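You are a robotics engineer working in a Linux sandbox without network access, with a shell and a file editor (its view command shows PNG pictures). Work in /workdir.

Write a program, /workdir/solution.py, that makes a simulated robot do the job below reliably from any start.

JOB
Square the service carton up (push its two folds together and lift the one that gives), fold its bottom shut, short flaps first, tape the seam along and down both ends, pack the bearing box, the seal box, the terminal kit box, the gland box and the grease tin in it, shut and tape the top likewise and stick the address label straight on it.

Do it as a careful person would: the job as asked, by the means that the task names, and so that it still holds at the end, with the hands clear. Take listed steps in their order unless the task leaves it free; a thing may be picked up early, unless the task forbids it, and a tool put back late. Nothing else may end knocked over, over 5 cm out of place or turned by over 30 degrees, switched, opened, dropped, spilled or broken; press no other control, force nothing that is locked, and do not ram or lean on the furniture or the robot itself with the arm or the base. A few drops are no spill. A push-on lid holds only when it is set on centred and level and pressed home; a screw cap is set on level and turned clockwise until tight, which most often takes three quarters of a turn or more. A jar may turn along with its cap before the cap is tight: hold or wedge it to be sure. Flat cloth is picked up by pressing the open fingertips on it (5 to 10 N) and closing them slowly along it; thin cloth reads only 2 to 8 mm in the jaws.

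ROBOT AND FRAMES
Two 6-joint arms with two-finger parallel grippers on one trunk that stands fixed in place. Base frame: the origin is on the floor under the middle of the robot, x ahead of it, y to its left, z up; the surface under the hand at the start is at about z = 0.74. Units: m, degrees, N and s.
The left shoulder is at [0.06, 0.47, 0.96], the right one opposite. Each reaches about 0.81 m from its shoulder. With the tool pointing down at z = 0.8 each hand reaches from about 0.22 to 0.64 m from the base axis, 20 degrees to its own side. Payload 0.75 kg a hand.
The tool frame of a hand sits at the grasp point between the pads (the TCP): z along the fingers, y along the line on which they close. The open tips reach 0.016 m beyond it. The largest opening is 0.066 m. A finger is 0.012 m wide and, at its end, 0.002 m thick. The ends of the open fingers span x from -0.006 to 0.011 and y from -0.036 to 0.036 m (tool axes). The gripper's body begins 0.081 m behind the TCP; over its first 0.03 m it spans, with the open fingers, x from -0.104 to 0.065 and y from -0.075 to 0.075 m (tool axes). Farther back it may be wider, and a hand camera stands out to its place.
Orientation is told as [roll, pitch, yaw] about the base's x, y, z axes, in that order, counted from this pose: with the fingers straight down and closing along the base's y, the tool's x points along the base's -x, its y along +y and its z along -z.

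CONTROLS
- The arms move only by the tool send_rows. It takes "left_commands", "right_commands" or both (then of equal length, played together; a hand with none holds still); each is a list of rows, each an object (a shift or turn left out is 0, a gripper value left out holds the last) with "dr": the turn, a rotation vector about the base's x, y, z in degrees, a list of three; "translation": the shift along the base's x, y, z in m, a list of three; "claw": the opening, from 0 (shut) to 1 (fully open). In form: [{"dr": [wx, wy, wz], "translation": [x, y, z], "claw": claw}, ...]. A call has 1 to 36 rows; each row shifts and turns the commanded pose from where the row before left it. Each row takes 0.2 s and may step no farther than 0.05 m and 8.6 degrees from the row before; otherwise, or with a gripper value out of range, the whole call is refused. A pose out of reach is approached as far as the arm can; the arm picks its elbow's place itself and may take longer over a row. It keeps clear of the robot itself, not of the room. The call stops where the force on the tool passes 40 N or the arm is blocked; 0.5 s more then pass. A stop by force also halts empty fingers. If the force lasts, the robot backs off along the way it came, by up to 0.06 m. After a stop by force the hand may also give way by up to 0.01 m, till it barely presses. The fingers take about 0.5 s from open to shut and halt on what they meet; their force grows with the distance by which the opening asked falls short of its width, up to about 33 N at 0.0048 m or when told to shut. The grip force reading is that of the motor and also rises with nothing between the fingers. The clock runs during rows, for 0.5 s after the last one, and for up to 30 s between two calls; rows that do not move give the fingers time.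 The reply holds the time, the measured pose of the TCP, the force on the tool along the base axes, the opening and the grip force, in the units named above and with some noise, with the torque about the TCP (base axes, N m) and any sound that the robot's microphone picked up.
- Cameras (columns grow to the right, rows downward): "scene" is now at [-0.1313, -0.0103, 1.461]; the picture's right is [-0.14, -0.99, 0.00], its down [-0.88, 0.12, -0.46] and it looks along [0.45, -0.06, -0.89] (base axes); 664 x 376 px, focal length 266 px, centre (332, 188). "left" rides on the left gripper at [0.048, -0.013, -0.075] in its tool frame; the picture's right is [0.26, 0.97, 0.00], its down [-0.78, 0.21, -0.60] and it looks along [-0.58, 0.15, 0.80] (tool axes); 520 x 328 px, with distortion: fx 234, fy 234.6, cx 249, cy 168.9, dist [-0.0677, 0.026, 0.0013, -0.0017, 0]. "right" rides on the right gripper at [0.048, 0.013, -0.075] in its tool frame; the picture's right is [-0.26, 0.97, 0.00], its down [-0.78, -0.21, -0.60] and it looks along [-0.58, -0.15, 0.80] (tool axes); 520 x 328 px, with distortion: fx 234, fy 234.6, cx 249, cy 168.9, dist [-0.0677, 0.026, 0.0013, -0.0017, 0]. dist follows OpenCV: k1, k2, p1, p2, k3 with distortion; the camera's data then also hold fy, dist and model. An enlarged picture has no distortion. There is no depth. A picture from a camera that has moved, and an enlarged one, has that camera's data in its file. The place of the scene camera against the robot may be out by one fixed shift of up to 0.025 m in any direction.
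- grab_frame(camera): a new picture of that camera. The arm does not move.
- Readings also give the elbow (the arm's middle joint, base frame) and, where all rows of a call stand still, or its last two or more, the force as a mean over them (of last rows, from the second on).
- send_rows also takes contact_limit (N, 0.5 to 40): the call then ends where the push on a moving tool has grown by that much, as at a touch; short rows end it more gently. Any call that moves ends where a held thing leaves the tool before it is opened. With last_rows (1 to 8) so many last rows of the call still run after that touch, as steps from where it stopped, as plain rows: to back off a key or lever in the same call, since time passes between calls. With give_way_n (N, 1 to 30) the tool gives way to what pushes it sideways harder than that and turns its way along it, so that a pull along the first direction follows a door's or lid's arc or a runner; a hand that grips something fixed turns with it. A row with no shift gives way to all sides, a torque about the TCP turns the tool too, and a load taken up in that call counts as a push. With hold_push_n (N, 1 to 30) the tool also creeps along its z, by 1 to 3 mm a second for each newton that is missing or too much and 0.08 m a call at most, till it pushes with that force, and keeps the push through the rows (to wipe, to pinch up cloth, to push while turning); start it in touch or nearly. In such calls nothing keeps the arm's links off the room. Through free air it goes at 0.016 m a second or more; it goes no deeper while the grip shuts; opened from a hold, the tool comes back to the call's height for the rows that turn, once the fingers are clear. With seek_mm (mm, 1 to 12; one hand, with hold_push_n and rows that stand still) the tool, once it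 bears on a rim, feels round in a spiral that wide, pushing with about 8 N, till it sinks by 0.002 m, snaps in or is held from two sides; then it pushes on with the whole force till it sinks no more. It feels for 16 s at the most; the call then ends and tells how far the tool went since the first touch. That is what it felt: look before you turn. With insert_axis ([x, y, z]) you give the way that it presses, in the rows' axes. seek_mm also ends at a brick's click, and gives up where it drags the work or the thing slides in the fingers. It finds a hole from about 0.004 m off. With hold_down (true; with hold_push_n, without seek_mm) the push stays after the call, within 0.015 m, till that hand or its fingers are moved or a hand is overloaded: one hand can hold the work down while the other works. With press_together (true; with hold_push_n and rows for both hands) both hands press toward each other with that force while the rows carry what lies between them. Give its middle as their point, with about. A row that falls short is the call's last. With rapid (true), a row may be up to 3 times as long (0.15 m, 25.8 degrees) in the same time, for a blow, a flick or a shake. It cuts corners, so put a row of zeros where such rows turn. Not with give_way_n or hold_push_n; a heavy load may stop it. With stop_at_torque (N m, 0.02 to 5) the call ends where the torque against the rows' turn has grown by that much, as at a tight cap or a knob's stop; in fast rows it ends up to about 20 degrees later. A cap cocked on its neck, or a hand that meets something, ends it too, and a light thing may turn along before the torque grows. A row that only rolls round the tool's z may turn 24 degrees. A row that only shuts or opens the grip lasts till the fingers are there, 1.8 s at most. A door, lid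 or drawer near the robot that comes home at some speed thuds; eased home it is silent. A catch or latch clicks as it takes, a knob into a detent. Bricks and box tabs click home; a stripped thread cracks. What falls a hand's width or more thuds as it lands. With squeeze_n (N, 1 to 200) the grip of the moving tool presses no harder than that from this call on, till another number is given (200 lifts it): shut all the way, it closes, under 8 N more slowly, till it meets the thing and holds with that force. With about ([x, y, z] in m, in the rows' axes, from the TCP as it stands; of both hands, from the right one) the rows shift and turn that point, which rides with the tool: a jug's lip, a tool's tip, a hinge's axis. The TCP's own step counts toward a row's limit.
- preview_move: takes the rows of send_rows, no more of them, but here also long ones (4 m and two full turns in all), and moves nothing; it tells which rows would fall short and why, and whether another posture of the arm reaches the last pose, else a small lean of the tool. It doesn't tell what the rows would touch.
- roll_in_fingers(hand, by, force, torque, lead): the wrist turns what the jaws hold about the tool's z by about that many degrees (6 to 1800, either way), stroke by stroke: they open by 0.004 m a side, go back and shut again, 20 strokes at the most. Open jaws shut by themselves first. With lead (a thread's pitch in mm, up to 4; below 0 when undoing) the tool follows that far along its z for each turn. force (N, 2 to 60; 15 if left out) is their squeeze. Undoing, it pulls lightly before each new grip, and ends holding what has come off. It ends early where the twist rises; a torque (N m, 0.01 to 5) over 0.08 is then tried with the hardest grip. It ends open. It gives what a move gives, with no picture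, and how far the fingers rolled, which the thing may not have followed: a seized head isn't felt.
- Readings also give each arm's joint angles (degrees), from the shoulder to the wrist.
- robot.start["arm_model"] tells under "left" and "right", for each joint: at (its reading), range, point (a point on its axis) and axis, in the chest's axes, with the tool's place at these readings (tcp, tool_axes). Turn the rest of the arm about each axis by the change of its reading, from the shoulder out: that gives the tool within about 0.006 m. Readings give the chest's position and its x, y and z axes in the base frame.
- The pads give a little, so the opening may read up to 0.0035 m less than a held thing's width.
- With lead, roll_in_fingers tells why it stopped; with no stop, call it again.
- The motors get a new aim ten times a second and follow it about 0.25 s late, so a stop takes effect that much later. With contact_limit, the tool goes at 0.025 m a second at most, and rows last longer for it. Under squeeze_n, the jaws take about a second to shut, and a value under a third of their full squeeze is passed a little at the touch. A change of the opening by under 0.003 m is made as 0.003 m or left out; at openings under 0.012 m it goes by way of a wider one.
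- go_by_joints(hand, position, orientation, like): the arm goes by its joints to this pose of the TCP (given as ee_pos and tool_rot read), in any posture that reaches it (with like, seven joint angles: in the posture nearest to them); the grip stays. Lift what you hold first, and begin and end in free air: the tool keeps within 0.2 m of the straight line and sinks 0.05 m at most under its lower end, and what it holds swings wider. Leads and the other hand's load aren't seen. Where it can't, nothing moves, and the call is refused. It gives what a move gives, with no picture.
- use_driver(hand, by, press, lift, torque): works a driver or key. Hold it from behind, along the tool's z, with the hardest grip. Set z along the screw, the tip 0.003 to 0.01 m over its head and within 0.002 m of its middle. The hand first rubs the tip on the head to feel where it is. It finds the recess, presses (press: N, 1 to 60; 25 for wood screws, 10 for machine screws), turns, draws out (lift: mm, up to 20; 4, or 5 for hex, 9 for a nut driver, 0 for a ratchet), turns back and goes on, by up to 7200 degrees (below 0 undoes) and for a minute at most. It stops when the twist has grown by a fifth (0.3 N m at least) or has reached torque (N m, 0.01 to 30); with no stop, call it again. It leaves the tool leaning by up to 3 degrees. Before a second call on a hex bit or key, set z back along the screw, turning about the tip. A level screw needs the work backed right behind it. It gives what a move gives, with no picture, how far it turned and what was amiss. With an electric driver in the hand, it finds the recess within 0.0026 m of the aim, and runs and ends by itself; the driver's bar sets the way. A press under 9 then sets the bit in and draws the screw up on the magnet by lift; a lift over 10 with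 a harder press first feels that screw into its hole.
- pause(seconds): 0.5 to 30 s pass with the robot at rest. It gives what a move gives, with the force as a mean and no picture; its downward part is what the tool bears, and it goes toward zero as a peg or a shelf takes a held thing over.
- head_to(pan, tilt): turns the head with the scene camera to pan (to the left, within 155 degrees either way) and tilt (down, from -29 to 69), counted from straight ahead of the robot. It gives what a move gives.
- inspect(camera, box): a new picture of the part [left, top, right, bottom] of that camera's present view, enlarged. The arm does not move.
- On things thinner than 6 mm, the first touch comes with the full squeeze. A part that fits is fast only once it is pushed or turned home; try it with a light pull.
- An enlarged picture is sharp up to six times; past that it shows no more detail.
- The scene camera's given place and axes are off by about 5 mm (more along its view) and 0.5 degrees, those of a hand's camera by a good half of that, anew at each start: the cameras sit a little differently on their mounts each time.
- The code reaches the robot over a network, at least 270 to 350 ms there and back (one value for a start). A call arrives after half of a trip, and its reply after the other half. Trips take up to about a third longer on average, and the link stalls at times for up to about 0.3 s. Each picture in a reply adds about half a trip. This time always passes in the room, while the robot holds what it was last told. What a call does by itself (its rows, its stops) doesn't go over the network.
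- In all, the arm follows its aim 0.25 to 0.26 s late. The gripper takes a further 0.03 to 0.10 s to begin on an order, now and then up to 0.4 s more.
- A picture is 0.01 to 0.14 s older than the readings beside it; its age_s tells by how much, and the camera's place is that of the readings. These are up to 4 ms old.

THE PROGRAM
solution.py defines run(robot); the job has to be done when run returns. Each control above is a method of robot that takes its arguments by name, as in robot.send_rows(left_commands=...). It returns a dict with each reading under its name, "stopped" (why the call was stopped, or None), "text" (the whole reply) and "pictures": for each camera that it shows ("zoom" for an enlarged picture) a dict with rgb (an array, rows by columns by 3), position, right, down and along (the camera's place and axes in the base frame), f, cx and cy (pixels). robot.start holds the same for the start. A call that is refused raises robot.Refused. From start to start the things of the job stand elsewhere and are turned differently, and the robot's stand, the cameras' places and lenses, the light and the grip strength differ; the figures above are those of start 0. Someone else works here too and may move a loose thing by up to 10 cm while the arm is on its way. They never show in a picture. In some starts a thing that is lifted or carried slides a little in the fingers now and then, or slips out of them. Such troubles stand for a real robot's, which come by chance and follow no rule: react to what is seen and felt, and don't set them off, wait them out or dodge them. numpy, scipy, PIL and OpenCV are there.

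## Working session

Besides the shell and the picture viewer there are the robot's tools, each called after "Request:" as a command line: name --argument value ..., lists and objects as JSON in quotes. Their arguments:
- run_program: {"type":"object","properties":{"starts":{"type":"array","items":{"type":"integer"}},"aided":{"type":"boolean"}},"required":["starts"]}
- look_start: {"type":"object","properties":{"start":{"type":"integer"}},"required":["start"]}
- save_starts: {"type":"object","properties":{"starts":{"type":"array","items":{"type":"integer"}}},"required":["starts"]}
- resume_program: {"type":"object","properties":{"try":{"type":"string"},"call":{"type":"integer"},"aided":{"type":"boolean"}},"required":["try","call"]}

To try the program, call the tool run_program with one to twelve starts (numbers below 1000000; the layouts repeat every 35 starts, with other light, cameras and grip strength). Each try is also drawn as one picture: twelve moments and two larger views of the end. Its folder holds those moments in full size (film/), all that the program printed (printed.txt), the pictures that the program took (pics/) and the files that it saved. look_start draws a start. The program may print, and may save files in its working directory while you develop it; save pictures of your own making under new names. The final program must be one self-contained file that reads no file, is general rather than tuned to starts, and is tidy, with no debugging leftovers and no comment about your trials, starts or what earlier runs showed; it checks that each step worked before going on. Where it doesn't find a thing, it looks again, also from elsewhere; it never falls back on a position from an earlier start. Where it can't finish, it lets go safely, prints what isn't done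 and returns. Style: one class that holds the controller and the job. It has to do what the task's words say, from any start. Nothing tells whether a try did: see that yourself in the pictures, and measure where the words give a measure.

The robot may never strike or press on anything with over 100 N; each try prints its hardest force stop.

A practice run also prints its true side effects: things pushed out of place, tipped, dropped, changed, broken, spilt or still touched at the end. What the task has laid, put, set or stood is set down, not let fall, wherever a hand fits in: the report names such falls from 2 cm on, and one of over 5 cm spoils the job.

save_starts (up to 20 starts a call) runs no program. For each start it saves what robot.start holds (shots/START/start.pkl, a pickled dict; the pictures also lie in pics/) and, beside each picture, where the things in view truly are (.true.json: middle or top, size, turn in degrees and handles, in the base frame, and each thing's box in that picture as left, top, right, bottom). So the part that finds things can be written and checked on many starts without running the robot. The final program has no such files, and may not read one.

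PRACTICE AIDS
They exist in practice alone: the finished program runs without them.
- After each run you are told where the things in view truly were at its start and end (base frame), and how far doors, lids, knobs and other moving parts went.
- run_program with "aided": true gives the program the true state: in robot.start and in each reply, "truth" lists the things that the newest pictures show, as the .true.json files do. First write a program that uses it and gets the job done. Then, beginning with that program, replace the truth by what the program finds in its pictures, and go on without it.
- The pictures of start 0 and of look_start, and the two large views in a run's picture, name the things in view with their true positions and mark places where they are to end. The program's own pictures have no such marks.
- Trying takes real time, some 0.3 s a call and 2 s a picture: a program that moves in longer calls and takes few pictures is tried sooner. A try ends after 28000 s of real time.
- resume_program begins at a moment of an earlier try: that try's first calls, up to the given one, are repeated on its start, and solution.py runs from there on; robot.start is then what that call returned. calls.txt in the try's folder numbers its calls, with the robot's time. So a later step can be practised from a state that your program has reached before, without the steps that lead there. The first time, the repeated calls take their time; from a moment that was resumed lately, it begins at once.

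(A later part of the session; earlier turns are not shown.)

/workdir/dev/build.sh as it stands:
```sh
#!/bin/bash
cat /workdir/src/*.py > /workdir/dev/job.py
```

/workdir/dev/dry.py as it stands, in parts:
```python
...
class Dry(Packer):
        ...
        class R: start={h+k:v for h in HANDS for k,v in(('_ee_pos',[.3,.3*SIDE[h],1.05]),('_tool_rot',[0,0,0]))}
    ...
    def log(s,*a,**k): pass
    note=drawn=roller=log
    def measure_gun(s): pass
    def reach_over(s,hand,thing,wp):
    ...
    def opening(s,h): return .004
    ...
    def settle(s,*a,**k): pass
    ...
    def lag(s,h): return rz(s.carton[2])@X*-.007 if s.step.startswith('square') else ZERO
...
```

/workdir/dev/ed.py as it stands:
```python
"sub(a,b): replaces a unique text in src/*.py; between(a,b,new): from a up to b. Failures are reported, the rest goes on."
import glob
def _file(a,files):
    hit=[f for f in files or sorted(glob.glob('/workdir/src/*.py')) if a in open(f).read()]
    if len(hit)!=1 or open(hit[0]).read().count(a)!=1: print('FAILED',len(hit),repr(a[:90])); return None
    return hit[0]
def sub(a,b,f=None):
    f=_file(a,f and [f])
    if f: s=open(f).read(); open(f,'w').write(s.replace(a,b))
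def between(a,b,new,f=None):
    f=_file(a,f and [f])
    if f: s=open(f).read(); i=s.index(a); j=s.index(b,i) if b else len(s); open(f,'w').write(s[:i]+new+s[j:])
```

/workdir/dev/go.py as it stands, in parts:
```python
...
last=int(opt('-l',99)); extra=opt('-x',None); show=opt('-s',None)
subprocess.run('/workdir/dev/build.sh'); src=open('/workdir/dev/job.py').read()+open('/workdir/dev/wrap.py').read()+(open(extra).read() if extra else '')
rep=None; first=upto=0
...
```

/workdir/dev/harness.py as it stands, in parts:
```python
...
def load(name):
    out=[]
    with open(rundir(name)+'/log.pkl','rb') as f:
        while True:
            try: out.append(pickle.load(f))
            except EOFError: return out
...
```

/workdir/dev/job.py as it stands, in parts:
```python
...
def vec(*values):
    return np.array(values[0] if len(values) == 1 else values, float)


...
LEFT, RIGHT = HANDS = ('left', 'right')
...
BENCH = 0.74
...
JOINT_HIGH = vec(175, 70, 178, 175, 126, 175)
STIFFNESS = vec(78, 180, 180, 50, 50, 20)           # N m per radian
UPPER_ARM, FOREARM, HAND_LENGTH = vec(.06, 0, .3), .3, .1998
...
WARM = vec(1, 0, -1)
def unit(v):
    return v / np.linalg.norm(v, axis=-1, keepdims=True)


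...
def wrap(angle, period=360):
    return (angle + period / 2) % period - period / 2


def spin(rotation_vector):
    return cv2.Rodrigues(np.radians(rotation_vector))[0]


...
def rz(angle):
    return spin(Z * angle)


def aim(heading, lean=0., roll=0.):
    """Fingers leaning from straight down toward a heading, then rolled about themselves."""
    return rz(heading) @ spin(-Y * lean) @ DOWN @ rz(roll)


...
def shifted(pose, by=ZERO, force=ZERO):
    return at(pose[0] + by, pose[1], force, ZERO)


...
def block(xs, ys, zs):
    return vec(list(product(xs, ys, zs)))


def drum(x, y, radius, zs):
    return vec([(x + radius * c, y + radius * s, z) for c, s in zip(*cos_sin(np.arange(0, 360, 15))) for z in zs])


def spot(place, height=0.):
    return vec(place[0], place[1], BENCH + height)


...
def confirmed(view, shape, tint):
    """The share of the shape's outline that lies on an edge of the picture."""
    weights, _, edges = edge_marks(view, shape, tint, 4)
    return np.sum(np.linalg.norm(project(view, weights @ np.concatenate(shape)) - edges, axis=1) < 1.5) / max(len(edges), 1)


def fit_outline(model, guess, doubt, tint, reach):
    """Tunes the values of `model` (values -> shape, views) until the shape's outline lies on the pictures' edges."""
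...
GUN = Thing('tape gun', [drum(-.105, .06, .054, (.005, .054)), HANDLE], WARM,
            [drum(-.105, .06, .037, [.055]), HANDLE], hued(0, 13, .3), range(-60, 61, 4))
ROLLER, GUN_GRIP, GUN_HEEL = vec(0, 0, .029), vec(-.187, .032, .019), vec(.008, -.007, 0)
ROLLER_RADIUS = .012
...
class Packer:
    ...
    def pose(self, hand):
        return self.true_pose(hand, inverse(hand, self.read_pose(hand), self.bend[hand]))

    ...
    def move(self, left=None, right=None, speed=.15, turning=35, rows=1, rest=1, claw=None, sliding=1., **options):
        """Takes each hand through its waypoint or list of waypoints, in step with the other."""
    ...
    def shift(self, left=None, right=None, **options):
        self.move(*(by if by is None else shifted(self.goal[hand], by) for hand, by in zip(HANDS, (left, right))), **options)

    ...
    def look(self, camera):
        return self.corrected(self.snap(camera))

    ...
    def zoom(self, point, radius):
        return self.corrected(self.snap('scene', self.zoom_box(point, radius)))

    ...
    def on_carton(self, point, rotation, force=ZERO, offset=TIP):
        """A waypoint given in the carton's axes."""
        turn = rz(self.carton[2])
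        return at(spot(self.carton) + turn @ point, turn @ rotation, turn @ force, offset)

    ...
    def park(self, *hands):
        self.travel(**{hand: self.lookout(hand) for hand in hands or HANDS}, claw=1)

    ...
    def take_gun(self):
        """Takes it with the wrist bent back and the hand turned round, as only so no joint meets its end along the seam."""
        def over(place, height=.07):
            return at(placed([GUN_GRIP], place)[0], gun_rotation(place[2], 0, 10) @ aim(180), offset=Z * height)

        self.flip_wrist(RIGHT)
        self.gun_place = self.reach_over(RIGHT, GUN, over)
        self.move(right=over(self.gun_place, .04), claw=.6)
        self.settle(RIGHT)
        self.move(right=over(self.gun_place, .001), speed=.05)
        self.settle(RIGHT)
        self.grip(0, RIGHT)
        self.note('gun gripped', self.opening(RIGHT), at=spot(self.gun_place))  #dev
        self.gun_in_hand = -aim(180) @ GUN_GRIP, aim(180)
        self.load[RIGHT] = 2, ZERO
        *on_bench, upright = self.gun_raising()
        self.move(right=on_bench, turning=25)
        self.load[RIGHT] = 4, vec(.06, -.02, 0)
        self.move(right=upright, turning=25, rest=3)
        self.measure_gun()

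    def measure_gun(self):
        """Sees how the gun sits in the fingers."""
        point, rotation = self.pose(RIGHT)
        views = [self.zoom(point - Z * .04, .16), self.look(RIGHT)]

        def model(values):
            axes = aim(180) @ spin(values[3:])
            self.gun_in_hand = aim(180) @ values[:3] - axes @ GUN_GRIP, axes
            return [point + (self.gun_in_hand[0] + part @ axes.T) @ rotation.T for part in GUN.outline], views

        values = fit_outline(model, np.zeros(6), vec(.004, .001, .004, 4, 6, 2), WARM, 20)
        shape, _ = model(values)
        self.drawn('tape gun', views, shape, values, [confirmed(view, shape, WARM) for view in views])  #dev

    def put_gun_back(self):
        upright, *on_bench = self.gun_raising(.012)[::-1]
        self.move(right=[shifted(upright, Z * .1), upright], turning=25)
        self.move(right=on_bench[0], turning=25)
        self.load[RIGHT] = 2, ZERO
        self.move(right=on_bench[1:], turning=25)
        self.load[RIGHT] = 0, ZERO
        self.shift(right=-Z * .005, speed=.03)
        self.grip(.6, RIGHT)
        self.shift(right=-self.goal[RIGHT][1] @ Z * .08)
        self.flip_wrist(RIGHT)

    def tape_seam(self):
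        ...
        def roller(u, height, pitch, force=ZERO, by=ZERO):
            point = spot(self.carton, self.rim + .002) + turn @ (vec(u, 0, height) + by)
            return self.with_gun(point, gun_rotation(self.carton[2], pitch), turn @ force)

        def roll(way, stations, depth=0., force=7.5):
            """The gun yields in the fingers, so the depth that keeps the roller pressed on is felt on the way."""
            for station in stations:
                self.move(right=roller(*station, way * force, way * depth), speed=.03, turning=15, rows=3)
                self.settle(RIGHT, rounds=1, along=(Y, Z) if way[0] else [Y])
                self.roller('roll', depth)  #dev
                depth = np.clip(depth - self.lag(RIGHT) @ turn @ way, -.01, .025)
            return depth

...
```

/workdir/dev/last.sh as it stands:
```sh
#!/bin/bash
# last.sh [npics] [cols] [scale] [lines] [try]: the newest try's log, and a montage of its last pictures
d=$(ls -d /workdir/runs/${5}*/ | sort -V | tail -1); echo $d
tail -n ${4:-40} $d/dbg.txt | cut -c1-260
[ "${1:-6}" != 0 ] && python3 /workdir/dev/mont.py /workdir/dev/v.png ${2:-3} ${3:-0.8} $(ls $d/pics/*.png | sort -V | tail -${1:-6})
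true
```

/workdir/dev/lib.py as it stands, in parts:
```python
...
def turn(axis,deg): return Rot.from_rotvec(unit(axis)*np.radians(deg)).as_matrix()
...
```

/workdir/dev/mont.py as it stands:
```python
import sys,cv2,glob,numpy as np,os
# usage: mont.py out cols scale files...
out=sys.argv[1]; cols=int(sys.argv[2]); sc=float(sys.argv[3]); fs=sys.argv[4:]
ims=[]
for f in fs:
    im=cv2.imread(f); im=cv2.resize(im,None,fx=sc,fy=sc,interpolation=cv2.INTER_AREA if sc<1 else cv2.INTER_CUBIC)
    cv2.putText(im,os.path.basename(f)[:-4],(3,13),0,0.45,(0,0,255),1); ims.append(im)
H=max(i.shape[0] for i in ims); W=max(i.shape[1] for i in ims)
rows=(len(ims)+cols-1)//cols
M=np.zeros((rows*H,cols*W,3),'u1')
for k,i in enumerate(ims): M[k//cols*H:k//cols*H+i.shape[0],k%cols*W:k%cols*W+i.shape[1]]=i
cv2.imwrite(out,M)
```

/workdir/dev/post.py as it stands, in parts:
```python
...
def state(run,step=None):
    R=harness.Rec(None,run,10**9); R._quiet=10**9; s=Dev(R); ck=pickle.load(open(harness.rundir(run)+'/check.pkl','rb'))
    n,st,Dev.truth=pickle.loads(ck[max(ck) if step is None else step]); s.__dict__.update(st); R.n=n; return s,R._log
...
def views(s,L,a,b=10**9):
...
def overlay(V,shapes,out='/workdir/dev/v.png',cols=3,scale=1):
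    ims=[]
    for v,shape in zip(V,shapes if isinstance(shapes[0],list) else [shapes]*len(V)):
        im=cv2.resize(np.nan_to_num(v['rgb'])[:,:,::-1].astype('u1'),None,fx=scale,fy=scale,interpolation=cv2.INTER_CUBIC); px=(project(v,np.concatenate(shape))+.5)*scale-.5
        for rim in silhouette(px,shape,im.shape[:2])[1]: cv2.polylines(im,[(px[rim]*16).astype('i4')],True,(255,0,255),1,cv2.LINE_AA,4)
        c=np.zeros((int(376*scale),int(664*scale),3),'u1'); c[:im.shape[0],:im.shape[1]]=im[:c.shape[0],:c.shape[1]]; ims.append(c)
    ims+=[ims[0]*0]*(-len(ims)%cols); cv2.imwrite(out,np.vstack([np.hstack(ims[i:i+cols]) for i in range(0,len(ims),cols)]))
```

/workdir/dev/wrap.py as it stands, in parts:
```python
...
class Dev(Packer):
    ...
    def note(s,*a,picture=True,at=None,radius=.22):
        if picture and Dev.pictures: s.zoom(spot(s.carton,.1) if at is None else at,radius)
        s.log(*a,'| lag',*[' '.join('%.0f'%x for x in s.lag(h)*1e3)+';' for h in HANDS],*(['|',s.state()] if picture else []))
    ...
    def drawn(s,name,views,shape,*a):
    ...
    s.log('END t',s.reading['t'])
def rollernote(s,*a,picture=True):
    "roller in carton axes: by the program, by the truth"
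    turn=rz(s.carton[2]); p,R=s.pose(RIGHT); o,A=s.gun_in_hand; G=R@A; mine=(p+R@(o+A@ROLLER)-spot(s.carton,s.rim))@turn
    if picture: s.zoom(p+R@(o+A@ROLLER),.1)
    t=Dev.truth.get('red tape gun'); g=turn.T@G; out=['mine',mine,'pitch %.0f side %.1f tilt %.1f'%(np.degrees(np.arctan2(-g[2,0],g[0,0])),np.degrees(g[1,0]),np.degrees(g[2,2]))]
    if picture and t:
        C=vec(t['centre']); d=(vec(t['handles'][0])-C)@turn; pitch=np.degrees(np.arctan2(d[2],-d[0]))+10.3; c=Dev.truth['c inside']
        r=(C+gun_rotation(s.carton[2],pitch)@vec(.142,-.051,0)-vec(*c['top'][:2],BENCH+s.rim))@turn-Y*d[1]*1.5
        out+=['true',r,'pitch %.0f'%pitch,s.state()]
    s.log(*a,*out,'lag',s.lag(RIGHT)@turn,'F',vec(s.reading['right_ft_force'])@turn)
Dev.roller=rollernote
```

```bash
cd /workdir; dev/last.sh 0 6 .5 52 | sed 's/ \[39.*lag/ lag/; s/side.*true/true/; s/ F .*//'
```

```text
/workdir/runs/075_start21/
[225] STEP 7 take the tape gun t 436.6
[227] flipped [-100m -35.4 0 134.8 -200m -19.4 -200m]
[229] tape gun [610m -413m 9.6] 668m 949m | [464m -386m 769m 10 0]
[231] tape gun [613m -411m 10.2] 901m | [464m -386m 769m 10 0]
[235] gun gripped 27m | lag 3 0 1; -1 1 -0; | [395m -46m 921m -26 90] bb=90 bt=2 fb=90 lb=92 rb=92 rw=88
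[239] tape gun [2m -2m 2m -821m 1.4 -175m] [390m 570m] | [442m -383m 970m -15 93]
[239] STEP 8 tape the bottom t 467.6
[245] roll 3.5 1m M -4.3 op 22m mine [138m 1m -56m] pitch 109 true [140m 13m -60m] pitch 108 lag [1m -1m -0m]
[248] roll 3.5 2m M -6.2 op 22m mine [136m 0m -56m] pitch 109 true [140m 10m -60m] pitch 108 lag [1m 0m 1m]
[250] roll 3.5 2m M -6.6 op 22m mine [137m 0m -56m] pitch 109 true [141m 11m -61m] pitch 107 lag [0m 0m 0m]
[253] roll 3.5 5m M -6.9 op 22m mine [136m 0m -41m] pitch 108 true [138m 11m -45m] pitch 107 lag [2m -0m 1m]
[256] roll 3.5 6m M -6.3 op 22m mine [136m 1m -24m] pitch 108 true [139m 13m -29m] pitch 106 lag [2m 0m -3m]
[258] heard rip
[259] roll 3.5 6m M -6.2 op 22m mine [135m 0m -15m] pitch 108 true [140m 12m -21m] pitch 106 lag [0m 1m 2m]
[262] roll 7 13m M -9.8 op 22m mine [128m 2m -12m] pitch 108 true [140m 15m -20m] pitch 104 lag [8m -1m -4m]
[265] roll 7 20m M -8.5 op 23m mine [117m 1m -14m] pitch 110 true [140m 12m -28m] pitch 102 lag [7m -2m 0m]
[267] roll 7 25m M -9.8 op 24m mine [112m -0m -14m] pitch 109 true [141m 13m -31m] pitch 99 lag [6m -0m -0m]
[270] roll 9 25m M -9.2 op 24m mine [111m -0m -14m] pitch 110 true [142m 12m -32m] pitch 99 lag [20m -4m 1m]
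[273] roll 9 25m M -9.1 op 25m mine [100m 0m -13m] pitch 110 true [140m 12m -36m] pitch 96 lag [12m -1m 0m]
[276] roll 9 25m M -10.2 op 25m mine [99m -2m -16m] pitch 110 true [139m 8m -37m] pitch 96 lag [12m -0m 3m]
[279] roll 11 25m M -7.6 op 25m mine [99m -2m -12m] pitch 112 true [140m 8m -36m] pitch 98 lag [27m -4m 3m]
[282] roll 11 25m M -10.8 op 26m mine [93m -5m -11m] pitch 111 true [140m 4m -36m] pitch 95 lag [16m 3m -0m]
[285] roll 11 25m M -11.1 op 26m mine [91m -1m -11m] pitch 111 true [140m 4m -36m] pitch 94 lag [19m -1m -1m]
[289] off mine [147m 0m -9m] pitch 110 true [148m 8m -19m] pitch 109 lag [1m -0m -1m]
[289] END t 533.1
```

```bash
cd /workdir; cat > /tmp/a.py <<'E'
import sys; sys.path.insert(0,'/workdir/dev')
from post import *
for run,a,b in(('072',243,321),('073',241,263),('075',241,262)):
  s,L=state(run,8); o=[]
  for n in range(a,b):
    k,kw,r=L[n]
    if k!='send_rows' or 'right_commands' not in kw: continue
    s.reading.update(r); p=s.pose(RIGHT); og,A=s.gun_in_hand
    m=(p[0]+p[1]@(og+A@ROLLER)-spot(s.carton,s.rim))@rz(s.carton[2])*1e3
    if run=='072' and 267<n<294: continue
    o.append('%d u%.0f z%.0f M%.2f op%.1f g%.0f %s'%(n,m[0],m[2],(p[1].T@r['right_moment'])[2],r['right_opening']*1e3,r['right_gripper_force'],r.get('heard') or ''))
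  print(run,' | '.join(o))
E
python3 /tmp/a.py
```

```text
072 243 u144 z-48 M-0.13 op21.8 g32  | 244 u149 z-55 M-0.09 op21.8 g33  | 245 u149 z-56 M-0.20 op21.8 g33  | 246 u138 z-59 M-0.15 op21.8 g33  | 247 u135 z-58 M-0.61 op21.9 g33  | 248 u132 z-55 M-0.72 op22.1 g33  | 250 u132 z-44 M-0.74 op22.1 g33 rip | 251 u132 z-38 M-0.75 op22.1 g33  | 253 u131 z-25 M-0.75 op22.2 g33 rip | 254 u131 z-24 M-0.76 op22.2 g33  | 256 u130 z-11 M-0.72 op22.2 g33 rip | 258 u124 z13 M-0.31 op22.2 g33 rip | 259 u125 z11 M-0.55 op22.2 g33  | 261 u121 z16 M-0.21 op22.2 g33  | 262 u110 z16 M0.00 op21.8 g33  | 264 u123 z24 M0.12 op21.8 g33  | 265 u121 z20 M-0.06 op21.8 g33  | 267 u117 z13 M0.23 op21.8 g33  | 295 u-147 z4 M0.42 op21.8 g33  | 296 u-143 z-3 M0.39 op21.8 g33  | 297 u-144 z-4 M0.26 op21.8 g33  | 299 u-126 z-4 M0.79 op22.1 g33 rip | 300 u-125 z-3 M0.69 op22.1 g33  | 302 u-124 z-15 M0.81 op22.2 g33  | 303 u-124 z-17 M0.79 op22.2 g33  | 305 u-124 z-33 M0.73 op22.2 g33  | 307 u-124 z-49 M0.77 op22.2 g33  | 308 u-124 z-51 M0.74 op22.2 g32  | 310 u-123 z-53 M0.53 op22.2 g33  | 311 u-123 z-49 M0.37 op22.2 g33  | 313 u-124 z-48 M0.51 op22.2 g33 snap | 315 u-127 z-48 M0.58 op22.2 g32  | 316 u-127 z-48 M0.57 op22.2 g33  | 318 u-129 z-44 M0.50 op22.2 g33  | 319 u-130 z-45 M0.50 op22.2 g33 
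073 241 u141 z-56 M-0.34 op21.8 g33  | 242 u140 z-56 M-0.31 op21.8 g33  | 243 u140 z-56 M-0.29 op21.8 g32  | 245 u128 z-55 M-0.91 op22.4 g33  | 246 u123 z-55 M-0.87 op22.9 g33  | 248 u114 z-53 M-0.87 op23.7 g33  | 249 u111 z-52 M-0.79 op24.0 g33  | 251 u101 z-41 M-1.09 op25.0 g33  | 252 u101 z-41 M-1.02 op25.0 g33  | 254 u100 z-29 M-0.98 op25.0 g33  | 255 u100 z-27 M-0.96 op25.0 g32  | 257 u100 z-14 M-0.90 op25.0 g33 rip | 258 u100 z-12 M-1.11 op25.1 g33  | 260 u98 z3 M-0.69 op25.1 g33 rip | 261 u98 z3 M-0.80 op25.1 g33 
075 241 u140 z-53 M-0.29 op21.8 g33  | 242 u140 z-54 M-0.25 op21.8 g33  | 243 u139 z-54 M-0.29 op21.8 g33  | 244 u138 z-56 M-0.43 op21.8 g33  | 246 u137 z-56 M-0.70 op21.8 g33  | 247 u136 z-56 M-0.62 op21.8 g33  | 249 u137 z-56 M-0.66 op21.8 g33  | 251 u137 z-42 M-0.60 op21.8 g32  | 252 u136 z-41 M-0.69 op21.8 g33  | 254 u136 z-28 M-0.62 op21.8 g33  | 255 u136 z-24 M-0.63 op21.8 g32  | 257 u136 z-12 M-0.58 op21.8 g33  | 258 u135 z-15 M-0.62 op21.8 g33 rip | 260 u129 z-12 M-0.91 op22.2 g34  | 261 u128 z-12 M-0.98 op22.2 g33 
```

```bash
cd /workdir; cat > /tmp/a.py <<'E'
import sys; sys.path.insert(0,'/workdir/dev')
from post import *
for run,a,b in(('072',240,328),('073',283,334)):
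  s,L=state(run,8); o=[]
  for n in range(a,b):
    k,kw,r=L[n]
    if k!='send_rows' or 'right_commands' not in kw: continue
    s.reading.update(r); p=s.pose(RIGHT); og,A=s.gun_in_hand; turn=rz(s.carton[2])
    m=(p[0]+p[1]@(og+A@ROLLER)-spot(s.carton,s.rim))@turn*1e3; g=turn.T@p[1]@A; th=np.degrees(np.arctan2(-g[2,0],g[0,0]))
    if run=='072' and (246<n<266 or 297<n<320): continue
    o.append('%d u%.0f z%.0f p%.0f M%.2f %s'%(n,m[0],m[2],th,(p[1].T@r['right_moment'])[2],r.get('heard') or ''))
  print(run,' | '.join(o))
print(L[288][2]['text'])
E
python3 /tmp/a.py
```

```text
072 240 u169 z-111 p76 M0.12  | 243 u144 z-48 p120 M-0.13  | 244 u149 z-55 p120 M-0.09  | 245 u149 z-56 p120 M-0.20  | 246 u138 z-59 p120 M-0.15  | 267 u117 z13 p101 M0.23  | 268 u118 z13 p101 M0.22  | 270 u87 z12 p101 M0.26 rip | 272 u61 z12 p101 M0.25 rip | 273 u60 z12 p101 M0.33  | 275 u37 z12 p101 M0.25 rip | 276 u36 z12 p101 M0.37  | 282 u9 z12 p88 M0.02 rip | 284 u-20 z11 p73 M-0.20 rip, rip | 286 u-48 z11 p59 M-0.35 rip | 288 u-77 z10 p47 M-0.44 rip | 290 u-105 z9 p38 M-0.25 rip, rip | 291 u-105 z9 p38 M-0.33  | 293 u-133 z-4 p38 M0.18  | 295 u-147 z4 p33 M0.42  | 296 u-143 z-3 p33 M0.39  | 297 u-144 z-4 p33 M0.26  | 321 u-165 z-45 p55 M0.13  | 323 u-138 z40 p65 M0.10  | 327 u169 z-108 p76 M0.20 
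073 283 u33 z-35 p84 M-0.66  | 284 u31 z-34 p84 M-0.68  | 286 u9 z-30 p70 M-0.88  | 288 u-10 z-29 p57 M-0.95 snap | 290 u-83 z-19 p47 M-0.61  | 292 u-112 z-25 p39 M-0.43  | 294 u-126 z-28 p36 M-0.39  | 296 u-139 z16 p30 M-0.20  | 297 u-138 z15 p28 M-0.44 rip | 298 u-135 z13 p27 M-0.50  | 300 u-90 z13 p27 M-0.23 rip | 301 u-90 z13 p27 M-0.22  | 303 u-69 z14 p27 M-0.13  | 304 u-69 z14 p27 M-0.22  | 306 u-68 z14 p27 M-0.22  | 307 u-67 z14 p27 M-0.31  | 309 u-62 z12 p24 M-0.66  | 310 u-60 z8 p23 M-0.92  | 312 u-59 z-7 p22 M-0.84  | 313 u-60 z-7 p24 M-0.77  | 315 u-60 z-19 p22 M-1.03  | 316 u-60 z-20 p22 M-0.96  | 318 u-65 z-21 p30 M-1.05  | 319 u-65 z-26 p30 M-1.22  | 321 u-65 z-22 p37 M-1.06  | 322 u-64 z-26 p37 M-1.11  | 324 u-60 z-23 p43 M-1.25  | 325 u-60 z-30 p42 M-1.30 snap | 327 u-57 z-24 p49 M-1.31  | 328 u-52 z-35 p49 M-1.62  | 330 u-135 z-38 p46 M-1.31  | 332 u-134 z21 p65 M0.18 
t: 545.1
left_ee_pos: [0.4203, 0.0125, 0.9359]
left_tool_rot: [-2.1, -43.5, -109.4]
left_ft_force: [2.1, -0.6, 24.3]
left_moment: [0.31, 0.94, -0.16]
left_opening: 0.0659
left_gripper_force: 0.0
left_joint angles: [38.7, 39.7, 0.0, 64.3, 45.2, 68.8, -86.0]
left_elbow: [0.2449, 0.3219, 1.1529]
right_ee_pos: [0.3285, -0.0133, 1.0773]
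right_tool_rot: [-74.9, -55.5, 140.5]
right_ft_force: [15.1, 6.8, -9.2]
right_moment: [-0.05, -1.0, 0.22]
right_opening: 0.0248
right_gripper_force: 33.4
right_joint angles: [57.5, 2.6, 0.0, 117.5, -14.5, -22.1, -21.0]
right_elbow: [0.0989, -0.408, 1.257]
right joints allow a turn about the tool's z of: [190.0, -160.0]
chest position: [0.0, -0.0001, 0.96]
chest axes: [[1.0, 0.0, 0.0001], [0.0, 1.0, 0.0001], [-0.0001, -0.0001, 1.0]]
head pan, tilt: [0.0, 54.9]
heard: snap
```

```bash
cd /workdir
cat > dev/t_gun2.py <<'E'
import sys; sys.path.insert(0,'/workdir/dev')
from post import *
WEB=np.r_[drum(0,0,.012,(.005,.053)),block([-.125],[.01],(.005,.053))]
OUT=GUN.outline+[WEB]
def fit(s,V,doubt=vec(.004,.002,.004,3,8,3),reach=45,outline=OUT):
    point,rotation=V[0]['hands'][RIGHT]
    def model(values):
        axes=aim(180)@spin(values[3:]); o=aim(180)@values[:3]-axes@GRIP; model.G=(point+rotation@o,rotation@axes)
        return [point+(o+part@axes.T)@rotation.T for part in outline],V
    v=fit_outline(model,np.zeros(6),doubt,WARM,reach); sh,_=model(v); return v,sh,model.G
VV=[];SS=[]
for run in('072','073','074','075'):
    GRIP=vec(-.185,.032,.028) if run<'074' else GUN_GRIP
    s,L=state(run,8); n=s.robot.n; V=views(s,L,n-1,n); V=[V[n-1],V[n]]; t=V[0]['truth']['red tape gun']
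    for name,W in(('both',V),('scene',V[:1]),('hand',V[1:])):
        v,sh,(o,G)=fit(s,W)
        print(run,name,(v*vec([1e3]*3+[1]*3)).round(1),'dC',((vec(t['centre'])-o)@G*1e3-(-142,51,29)).round(1),'dH',((vec(t['handles'][0])-o)@G*1e3-(-236,34,29)).round(1),[round(confirmed(x,sh,WARM),2) for x in V])
        if name=='both' and run in('073','075'): VV+=V; SS+=[sh,sh]
overlay(VV,SS,cols=2,scale=1.3)
E
python3 dev/t_gun2.py
```

```text
072 both [ 5.6 -1.6  4.3 -1.4  2.4 -0.1] dC [-1.4 -0.4 -3.3] dH [ 0.  -1.2 -2.6] [np.float64(0.42), np.float64(0.53)]
072 scene [ 6.4 -2.1  6.7 -1.1  3.7  0.5] dC [-1.7 -0.3 -4.8] dH [-0.5 -0.1 -6.2] [np.float64(0.46), np.float64(0.28)]
072 hand [ 4.1 -0.3  1.4 -1.4  3.3  0.6] dC [ 0.2 -2.3  0.4] dH [ 1.4 -1.9 -0.5] [np.float64(0.04), np.float64(0.6)]
073 both [ 9.1 -1.5 -1.9 -0.3  6.3 -0.8] dC [-0.5 -0.8 -3.5] dH [ 0.6 -1.6 -3.2] [np.float64(0.44), np.float64(0.58)]
073 scene [ 3.4 -0.7 -1.3 -0.2  6.7 -2.2] dC [ 4.8 -0.3 -3.3] dH [ 6.4 -3.3 -3.6] [np.float64(0.43), np.float64(0.1)]
073 hand [ 8.6 -1.1 -2.4  0.   6.3 -0.6] dC [-0.  -1.4 -3.2] dH [ 1.  -1.8 -2.7] [np.float64(0.43), np.float64(0.47)]
074 both [ 4.9 -1.7  3.   0.2  3.9 -0.6] dC [-0.3 -0.2 -3.4] dH [ 0.  -1.3 -3.2] [np.float64(0.4), np.float64(0.55)]
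074 scene [ 7.3 -2.7  5.2  0.1  5.1  0.4] dC [-2.4  0.  -4.8] dH [-2.3  0.5 -6.6] [np.float64(0.51), np.float64(0.07)]
074 hand [ 3.8 -0.8  0.4 -1.2  3.7 -0.1] dC [ 0.7 -1.6 -0.4] dH [ 0.9 -2.  -0.4] [np.float64(0.03), np.float64(0.65)]
075 both [ 1.9 -1.6  2.3 -0.6  1.7 -0.1] dC [-1.1 -0.2 -3.2] dH [-0.8 -0.9 -2.2] [np.float64(0.38), np.float64(0.57)]
075 scene [ 4.9 -1.9  5.1 -0.6  3.1  0.8] dC [-3.9 -0.5 -5.1] dH [-3.8  0.2 -6.4] [np.float64(0.54), np.float64(0.04)]
075 hand [ 0.5 -0.8  0.  -0.2  2.3  0.3] dC [ 0.2 -1.2 -0.6] dH [ 0.4 -1.3 -0.4] [np.float64(0.05), np.float64(0.63)]
```

View /workdir/dev/v.png

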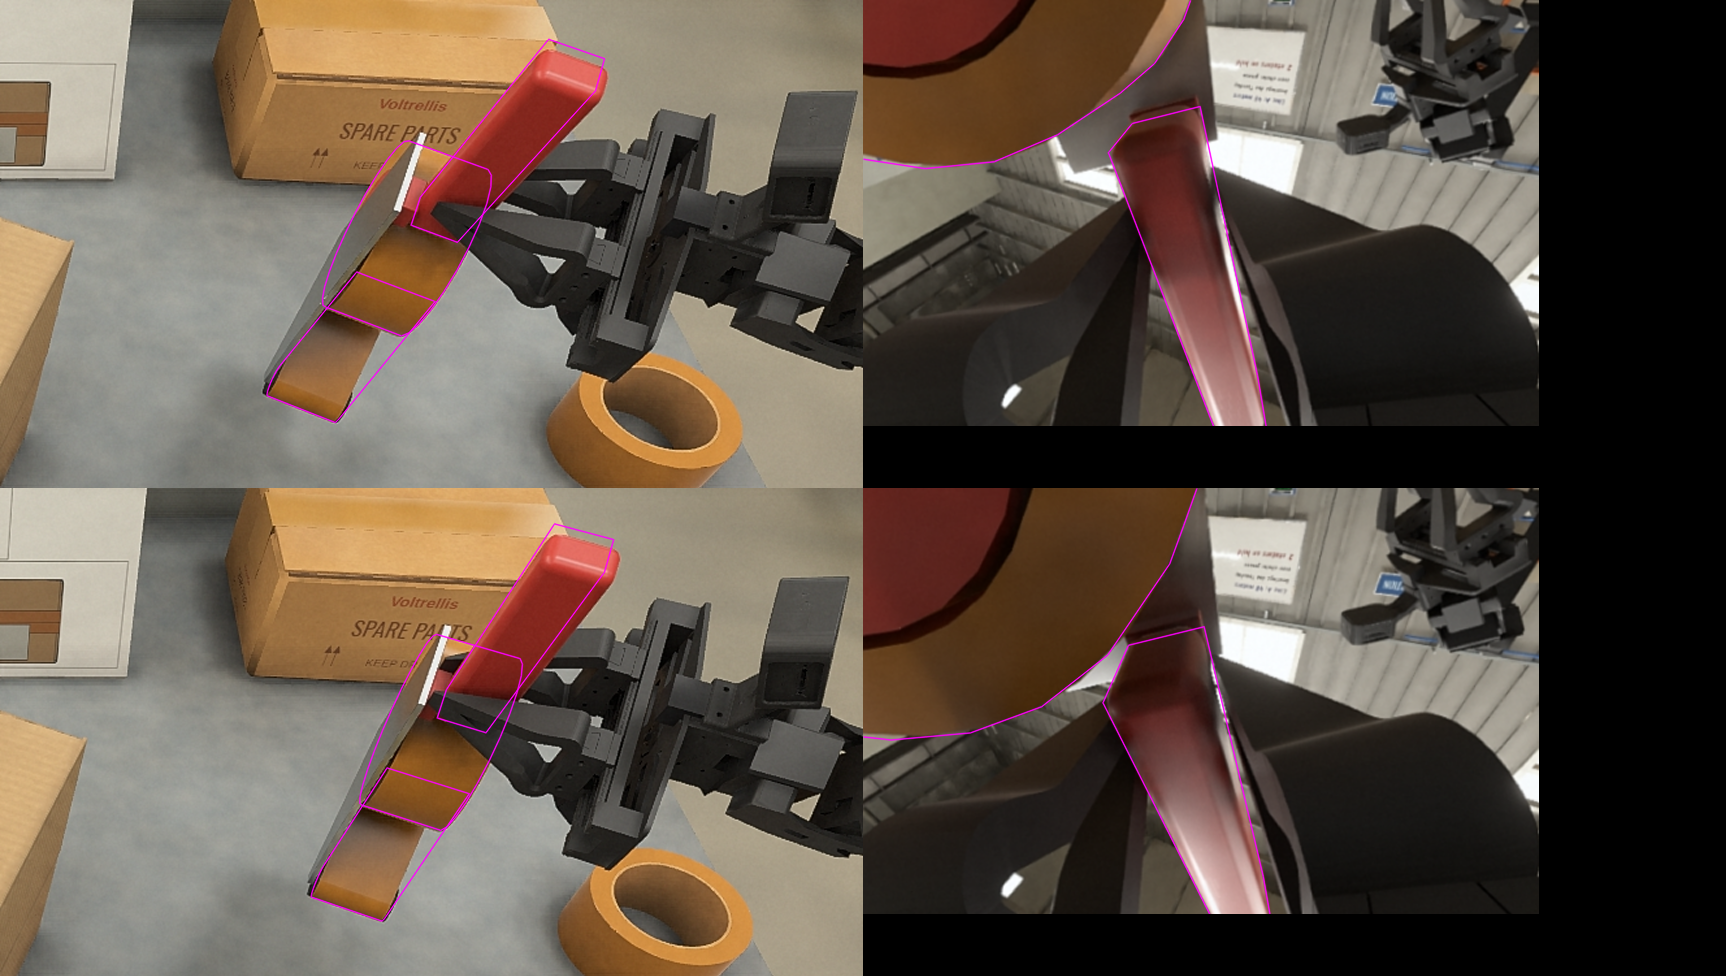

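```bash
cd /workdir; cat > /tmp/e.py <<'E'
from ed import *
sub("vec(78, 180, 180, 50, 50, 20) ","vec(78, 180, 180, 50, 50, 10) ")
sub("self.load[RIGHT] = 4, vec(.06, -.02, 0)","self.load[RIGHT] = 3.9, vec(.078, -.018, 0)")
between("    def measure_gun(self):","    def put_gun_back",'''    def measure_gun(self):
        """Sees how the gun sits in the fingers."""
        view = self.look(RIGHT)
        point, rotation = self.pose(RIGHT)

        def model(values):
            axes = aim(180) @ spin(values[3:])
            self.gun_in_hand = aim(180) @ values[:3] - axes @ GUN_GRIP, axes
            return [point + (self.gun_in_hand[0] + part @ axes.T) @ rotation.T for part in GUN.outline], [view]

        values = fit_outline(model, np.zeros(6), vec(.004, .001, .003, 2, 8, 2), WARM, 45)
        shape, _ = model(values)
        self.drawn('tape gun', [view], shape, values, confirmed(view, shape, WARM))  #dev

    def roller_push(self, way):
        """How hard the roller presses this way, from the torque on the wrist's last joint, which has little friction."""
        rotation = self.pose(RIGHT)[1]
        (origin, axes), (weight, centre) = self.gun_in_hand, self.load[RIGHT]
        torque = self.reading['right_moment'] + np.cross(rotation @ centre, Z * weight)
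        return torque @ rotation[:, 2] / (np.cross(way, rotation @ (origin + axes @ ROLLER)) @ rotation[:, 2])

''')
between("        def roll(way, stations",None,'''        def roll(way, stations, force, depth=0., keep=True):
            """The gun yields in the fingers, so the depth that keeps the roller on a wall is felt on the way."""
            for station in stations:
                self.move(right=roller(*station, way * force, way * depth), speed=.03, turning=15, rows=3, rest=2)
                self.settle(RIGHT, rounds=1, along=(Y, Z) if way[0] else [Y])
                self.roller('roll', depth, self.roller_push(turn @ way))  #dev
                if keep:
                    depth = np.clip(depth + (force - self.roller_push(turn @ way)) * .0025, -.01, .02)
            return depth

        def round_edge(*stations):
            self.trim[RIGHT] = np.zeros(6)
            self.move(right=[roller(*station) for station in stations], speed=.03, turning=15)
            self.settle(RIGHT)
            self.roller('edge')  #dev

        def beside_seam(height, press=0.):
            return self.on_carton(vec(0, .06, self.rim + .002 + height), aim(-90, 45), -Z * press)

        self.move(right=[roller(.17, .03, 100, by=-Y * .16), roller(.17, 0, 105), roller(end + .012, -.05, 120)])
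        self.measure_gun()
        round_edge((end + .002, -.054, 120))
        depth = roll(-X, [(end, height, 120) for height in (-.054, -.054, -.054, -.04, -.025, -.012)], 5.3)
        for height in np.arange(-.002, .03, .008):
            roll(-X, [(end, height, 118)], 5.3, depth)
            if height > 0 and self.roller_push(turn @ -X) < 3:
                break
        round_edge((.112, max(height, .02), 110), (.108, .018, 105))
        roll(-Z, [(u, ROLLER_RADIUS, 100) for u in (.108, .085, .062, .04)], 7, keep=False)
        self.shift(left=Z * .025)
        self.move([shifted(self.goal[LEFT], turn @ vec(-.04, .09, .03)), beside_seam(.04), beside_seam(.012)])
        self.move(beside_seam(0, 12), rows=4)
        self.note('side')  #dev
        roll(-Z, [(u, ROLLER_RADIUS, pitch) for u, pitch in
                  ((.01, 86), (-.02, 70), (-.05, 55), (-.08, 42), (-.1, 34), (-.116, 28))], 6, keep=False)
        round_edge((.008 - end, .016, 24), (-.008 - end, .01, 20), (-.008 - end, -.005, 16))
        depth = roll(X, [(-end, *station) for station in [(-.005, 16)] * 3 + [(-.018, 19), (-.031, 23), (-.044, 27)]], 5.3)
        roll(X, [(-end, -.044, pitch) for pitch in (36, 45, 53, 61)], 4, depth / 2, keep=False)
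        self.move(right=roller(-end - .03, -.04, 55), speed=.03)
        self.roller('away')  #dev
        self.move(right=[roller(-end - .03, .04, 55), roller(-end, .04, 65, by=-Y * .16)])
        self.shift(left=Z * .05)
        self.park(LEFT)
        self.note('taped')  #dev
''')
E
PYTHONPATH=dev python3 /tmp/e.py; python3 - <<'E'
s=open('/workdir/dev/wrap.py').read()
i=s.index("def rollernote")
s=s[:i]+'''def rollernote(s,*a,picture=True):
    "roller in carton axes: by the program, by the truth"
    turn=rz(s.carton[2]); p,R=s.pose(RIGHT); o,A=s.gun_in_hand; G=R@A; mine=(p+R@(o+A@ROLLER)-spot(s.carton,s.rim))@turn
    keep=s.reading['right_moment']
    if picture: s.zoom(p+R@(o+A@ROLLER),.1)
    s.reading['right_moment']=keep
    t=Dev.truth.get('red tape gun'); g=turn.T@G; out=['mine',mine,'p%.0f'%np.degrees(np.arctan2(-g[2,0],g[0,0]))]
    if picture and t:
        C=vec(t['centre']); d=vec(t['handles'][0])-C; c=Dev.truth.get('c inside') or {'top':s.carton,'yaw':s.carton[2]}; e=d@turn; pitch=np.degrees(np.arctan2(e[2],-e[0]))+10.3
        gy=np.cross(G[:,2],-unit(d)); gy=unit(gy*.984-unit(d)*.178); r=(C-1.51*d-.0767*gy-vec(*c['top'][:2],BENCH+s.rim))@rz(s.carton[2]+wrap(c['yaw']-s.carton[2],180))
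        out+=['true',r,'p%.0f'%pitch,vec(*c['top'][:2],c['yaw'])]
    s.log(*a,*out,'lag',s.lag(RIGHT)@turn,'F%.0f'%np.linalg.norm(s.reading['right_ft_force']),'op%.1f'%(s.opening(RIGHT)*1e3))
Dev.roller=rollernote
'''
open('/workdir/dev/wrap.py','w').write(s)
E
sed -i 's/^    def measure_gun(s): pass/    def measure_gun(s): pass\n    def roller_push(s,w): return 2/' dev/dry.py; python3 dev/dry.py 7 21 3 16; python3 dev/go.py 072 7 225
```

```text
resume 072_start21 225Traceback (most recent call last):
  File "/workdir/dev/dry.py", line 56, in <module>
    try: step()
         ~~~~^^
  File "/workdir/dev/job.py", line 897, in take_gun
    self.flip_wrist(RIGHT)
    ~~~~~~~~~~~~~~~^^^^^^^
  File "/workdir/dev/job.py", line 632, in flip_wrist
    self.log('flipped', self.reading[hand + '_joint angles'])  #dev
                        ~~~~~~~~~~~~^^^^^^^^^^^^^^^^^^^^^^^^
KeyError: 'right_joint angles'
```

Request:
resume_program --try "071_start21" --call 225 --aided true

```text
start 21: the program ran to its end; ended at 646 s after 121 calls; force stops 0; side effects: none; picture: runs/076_start21/film.png
truly, at the start (base frame, m): service carton middle [0.44, 0.035, 0.742], turned -90.0 degrees; bearing box middle [0.418, 0.226, 0.757], turned -71.0 degrees; service carton inside top [0.395, 0.035, 0.828], turned -90.0 degrees; seal box middle [0.474, 0.336, 0.752], turned 170.0 degrees; terminal kit box middle [0.316, 0.41, 0.758], turned 76.0 degrees; gland box middle [0.322, 0.205, 0.756], turned 61.0 degrees; grease tin middle [0.32, -0.32, 0.758], turned -90.0 degrees; address label middle [0.59, 0.28, 0.815], turned -90.0 degrees; service carton front bottom flap middle [0.346, 0.035, 0.742], turned to 0.0 degrees (shut 90.0, open 0.0); service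 carton left bottom flap middle [0.35, 0.07, 0.749], turned to 0.0 degrees (shut 90.0, open 0.0); service carton back bottom flap middle [0.346, -0.135, 0.752], turned to 0.0 degrees (shut 90.0, open 0.0); service carton left wall middle [0.44, 0.07, 0.749], turned to 2.0 degrees (shut 90.0, open 0.0); service carton back wall middle [0.44, -0.135, 0.752], turned to 178.0 degrees (shut 90.0, open 0.0); label feeder middle [0.616, 0.28, 0.777], turned -90.0 degrees; service carton left top flap middle [0.53, 0.07, 0.749], turned to 0.0 degrees (shut 90.0, open 0.0); service carton front top flap middle [0.534, 0.035, 0.742], turned to 0.0 degrees (shut 90.0, open 0.0)
truly, at the end (base frame, m): service carton middle [0.376, -0.089, 0.876], turned -49.0 degrees; bearing box middle [0.418, 0.226, 0.757], turned -71.0 degrees; service carton inside top [0.442, -0.032, 0.921], turned -49.0 degrees; seal box middle [0.474, 0.336, 0.752], turned 170.0 degrees; terminal kit box middle [0.316, 0.41, 0.758], turned 76.0 degrees; gland box middle [0.322, 0.206, 0.756], turned 61.0 degrees; grease tin middle [0.32, -0.32, 0.758], turned -90.0 degrees; address label middle [0.59, 0.28, 0.815], turned -90.0 degrees; service carton left bottom flap middle [0.391, 0.025, 0.921], turned to 92.6 degrees (shut 90.0, open 0.0); service carton left wall middle [0.364, 0.059, 0.876], turned to 88.5 degrees (shut 90.0, open 0.0); red tape gun middle [0.463, -0.392, 0.769], turned 9.0 degrees; service carton back bottom flap middle [0.484, -0.001, 0.953], turned to 53.6 degrees (shut 90.0, open 0.0); parcel tape roll middle [0.45, -0.615, 0.764], turned -90.0 degrees; service carton front bottom flap middle [0.403, -0.066, 0.953], turned to 53.6 degrees (shut 90.0, open 0.0); service carton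 left top flap middle [0.364, 0.059, 0.787], turned to 0.0 degrees (shut 90.0, open 0.0); service carton back wall middle [0.51, 0.022, 0.876], turned to 91.5 degrees (shut 90.0, open 0.0)
truly, parts that move: service carton front bottom flap turns from 90 (shut) to 0 (open) degrees: 0 at the start, 0 to 90.6 on the way, 53.6 at the end; service carton left bottom flap turns from 90 (shut) to 0 (open) degrees: 0 at the start, 0 to 95.5 on the way, 92.6 at the end; service carton back bottom flap turns from 90 (shut) to 0 (open) degrees: 0 at the start, 0 to 90.6 on the way, 53.6 at the end; service carton left wall turns from 90 (shut) to 0 (open) degrees: 2 at the start, 2 to 89.7 on the way, 88.5 at the end; service carton back wall turns from 90 (shut) to 0 (open) degrees: 178 at the start, 90.4 to 178 on the way, 91.5 at the end; service carton left top flap turns from 90 (shut) to 0 (open) degrees: 0 at the start, 0 to 0 on the way, 0 at the end; service carton front top flap turns from 90 (shut) to 0 (open) degrees: 0 at the start, 0 to 1.2 on the way, 0.6 at the end; service carton right bottom flap turns from 90 (shut) to 0 (open) degrees: 92.5 at the start, 92.4 to 95 on the way, 92.6 at the end
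```

```bash
cd /workdir; dev/last.sh 1 1 1.5 64
```

```text
/workdir/runs/076_start21/
[225] STEP 7 take the tape gun t 436.6
[227] flipped [100m -35.3 0 134.8 600m -19.8 -800m]
[229] tape gun [610m -413m 9.6] 669m 949m | [464m -386m 769m 10 0]
[231] tape gun [613m -411m 10.2] 923m | [464m -386m 769m 10 0]
[235] gun gripped 27m | lag 3 0 0; -0 0 -0; | [395m -46m 921m -26 90] bb=90 bt=2 fb=90 lb=92 rb=92 rw=88
[238] tape gun [2m -1m -0m -64m 2.2 296m] 573m | [441m -384m 968m -14 93]
[238] STEP 8 tape the bottom t 467.6
[240] tape gun [1m -0m -2m 1.6 2.5 913m] 610m | [631m -157m 981m 154 90]
[244] edge mine [143m -0m -54m] p119 true [140m -3m -51m] p119 [395m -46m -26] lag [-2m 2m -1m] F22 op21.8
[247] roll 0 5.3 mine [131m 0m -49m] p120 true [139m -0m -59m] p116 [395m -47m -26] lag [5m -0m -3m] F11 op22.6
[250] roll -0m 6 mine [129m -0m -50m] p121 true [139m -5m -61m] p116 [395m -47m -26] lag [6m -0m -1m] F8 op22.7
[252] roll -2m 4.8 mine [129m -1m -50m] p121 true [139m -5m -61m] p116 [395m -47m -26] lag [7m -0m -0m] F11 op22.7
[255] roll -1m 4.6 mine [127m -0m -36m] p120 true [140m -7m -47m] p115 [395m -47m -26] lag [9m -2m -1m] F22 op22.9
[258] roll 1m 5.6 mine [124m -1m -20m] p121 true [139m -14m -32m] p114 [395m -47m -26] lag [9m -1m -1m] F23 op23.0
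[261] roll 0m 4.1 mine [122m -1m -6m] p121 true [140m -15m -19m] p114 [395m -47m -26] lag [11m -1m -2m] F14 op23.0
[264] roll 3m 4 mine [122m -2m 7m] p120 true [138m -18m -4m] p113 [395m -47m -26] lag [7m 1m -3m] F6 op23.0
[267] roll 3m -604m mine [89m 0m 30m] p123 true [91m -16m 31m] p122 [395m -47m -26] lag [30m -6m -11m] F19 op21.8
[271] edge mine [105m -0m 20m] p106 true [106m -17m 21m] p105 [395m -47m -26] lag [1m 0m 0m] F2 op21.8
[274] roll 0 6.3 mine [110m -1m 11m] p101 true [106m -20m 14m] p101 [395m -47m -26] lag [-3m 1m 4m] F8 op21.8
[277] roll 0 6.4 mine [87m 0m 10m] p100 true [81m -25m 15m] p102 [395m -47m -26] lag [-3m -0m 5m] F9 op21.8
[279] roll 0 5.1 mine [64m -2m 9m] p100 true [58m -31m 16m] p102 [395m -47m -26] lag [-3m 0m 6m] F11 op21.8
[281] roll 0 4.3 mine [42m -1m 7m] p100 true [36m -37m 15m] p101 [395m -47m -26] lag [-2m -1m 7m] F12 op21.8
[285] side | lag 2 2 -5; 1 -1 8; | [444m -31m 921m -49 90] bb=90 bt=2 fb=90 ft=1 lb=95 rb=94 rw=88
[288] roll 0 9.3 mine [11m -3m 6m] p86 true [3m -93m 16m] p87 [444m -31m -49] lag [-1m -1m 9m] F9 op21.8
[290] roll 0 15.4 mine [-10m -5m 3m] p69 true [-17m -103m 13m] p70 [445m -31m -49] lag [-8m 0m 12m] F13 op21.8
[292] roll 0 848m mine [-60m -8m -7m] p58 true [-55m -125m 1m] p58 [444m -31m -50] lag [-0m -0m 17m] F1 op21.8
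[294] roll 0 433m mine [-92m -8m -11m] p46 true [-89m -139m -4m] p46 [444m -31m -50] lag [0m 1m 17m] F9 op21.8
[297] roll 0 -357m mine [-110m -7m -12m] p38 true [-106m -145m -6m] p38 [445m -31m -50] lag [-1m 0m 16m] F10 op21.8
[300] roll 0 -1072m mine [-127m -6m -15m] p33 true [-122m -150m -9m] p32 [445m -31m -50] lag [0m 0m 17m] F9 op21.8
[304] edge mine [-143m 0m -1m] p15 true [-136m -153m -0m] p15 [445m -31m -50] lag [0m 1m 0m] F14 op21.8
[307] roll 0 -1102m mine [-111m -6m 6m] p13 true [-108m -146m 8m] p13 [445m -31m -50] lag [-22m -0m -1m] F16 op21.8
[310] roll 16m 770m mine [-93m -6m 7m] p13 true [-93m -139m 6m] p13 [445m -31m -50] lag [-23m -1m -0m] F14 op21.8
[312] roll 20m 231m mine [-90m -8m 6m] p13 true [-89m -138m 8m] p13 [445m -31m -50] lag [-22m 0m -0m] F14 op21.8
[315] roll 20m -203m mine [-89m -8m -8m] p16 true [-87m -138m -6m] p15 [445m -31m -50] lag [-23m 1m 2m] F8 op21.8
[318] roll 20m -568m mine [-88m -6m -19m] p19 true [-89m -136m -18m] p19 [445m -31m -50] lag [-22m -0m 1m] F16 op21.8
[320] roll 20m 793m mine [-87m -6m -32m] p23 true [-87m -136m -30m] p23 [445m -31m -50] lag [-22m -0m 1m] F15 op21.8
[323] roll 10m 42m mine [-101m -5m -33m] p32 true [-99m -141m -30m] p33 [445m -31m -50] lag [-17m 1m -0m] F8 op21.8
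[326] roll 10m 246m mine [-99m -4m -35m] p41 true [-96m -139m -31m] p41 [445m -31m -50] lag [-17m 2m 1m] F6 op21.8
[329] roll 10m -62m mine [-97m -2m -35m] p49 true [-94m -135m -31m] p49 [445m -31m -50] lag [-18m 1m -1m] F9 op21.8
[332] roll 10m -376m mine [-96m -1m -36m] p56 true [-93m -134m -32m] p57 [445m -31m -50] lag [-16m 0m -0m] F2 op21.8
[334] away mine [-165m -1m -38m] p55 true [-156m -163m -33m] p55 [445m -31m -50] lag [-1m 2m 0m] F9 op21.8
[338] taped | lag 0 2 -1; -1 3 3; | [442m -32m 921m -49 90] bb=54 bt=2 fb=54 lb=93 rb=93 rw=88
[338] STEP 9 put the tape gun back t 619.4
[346] flipped [0 -35.4 0 135 -800m 19.5 800m]
[346] END t 645.9
```

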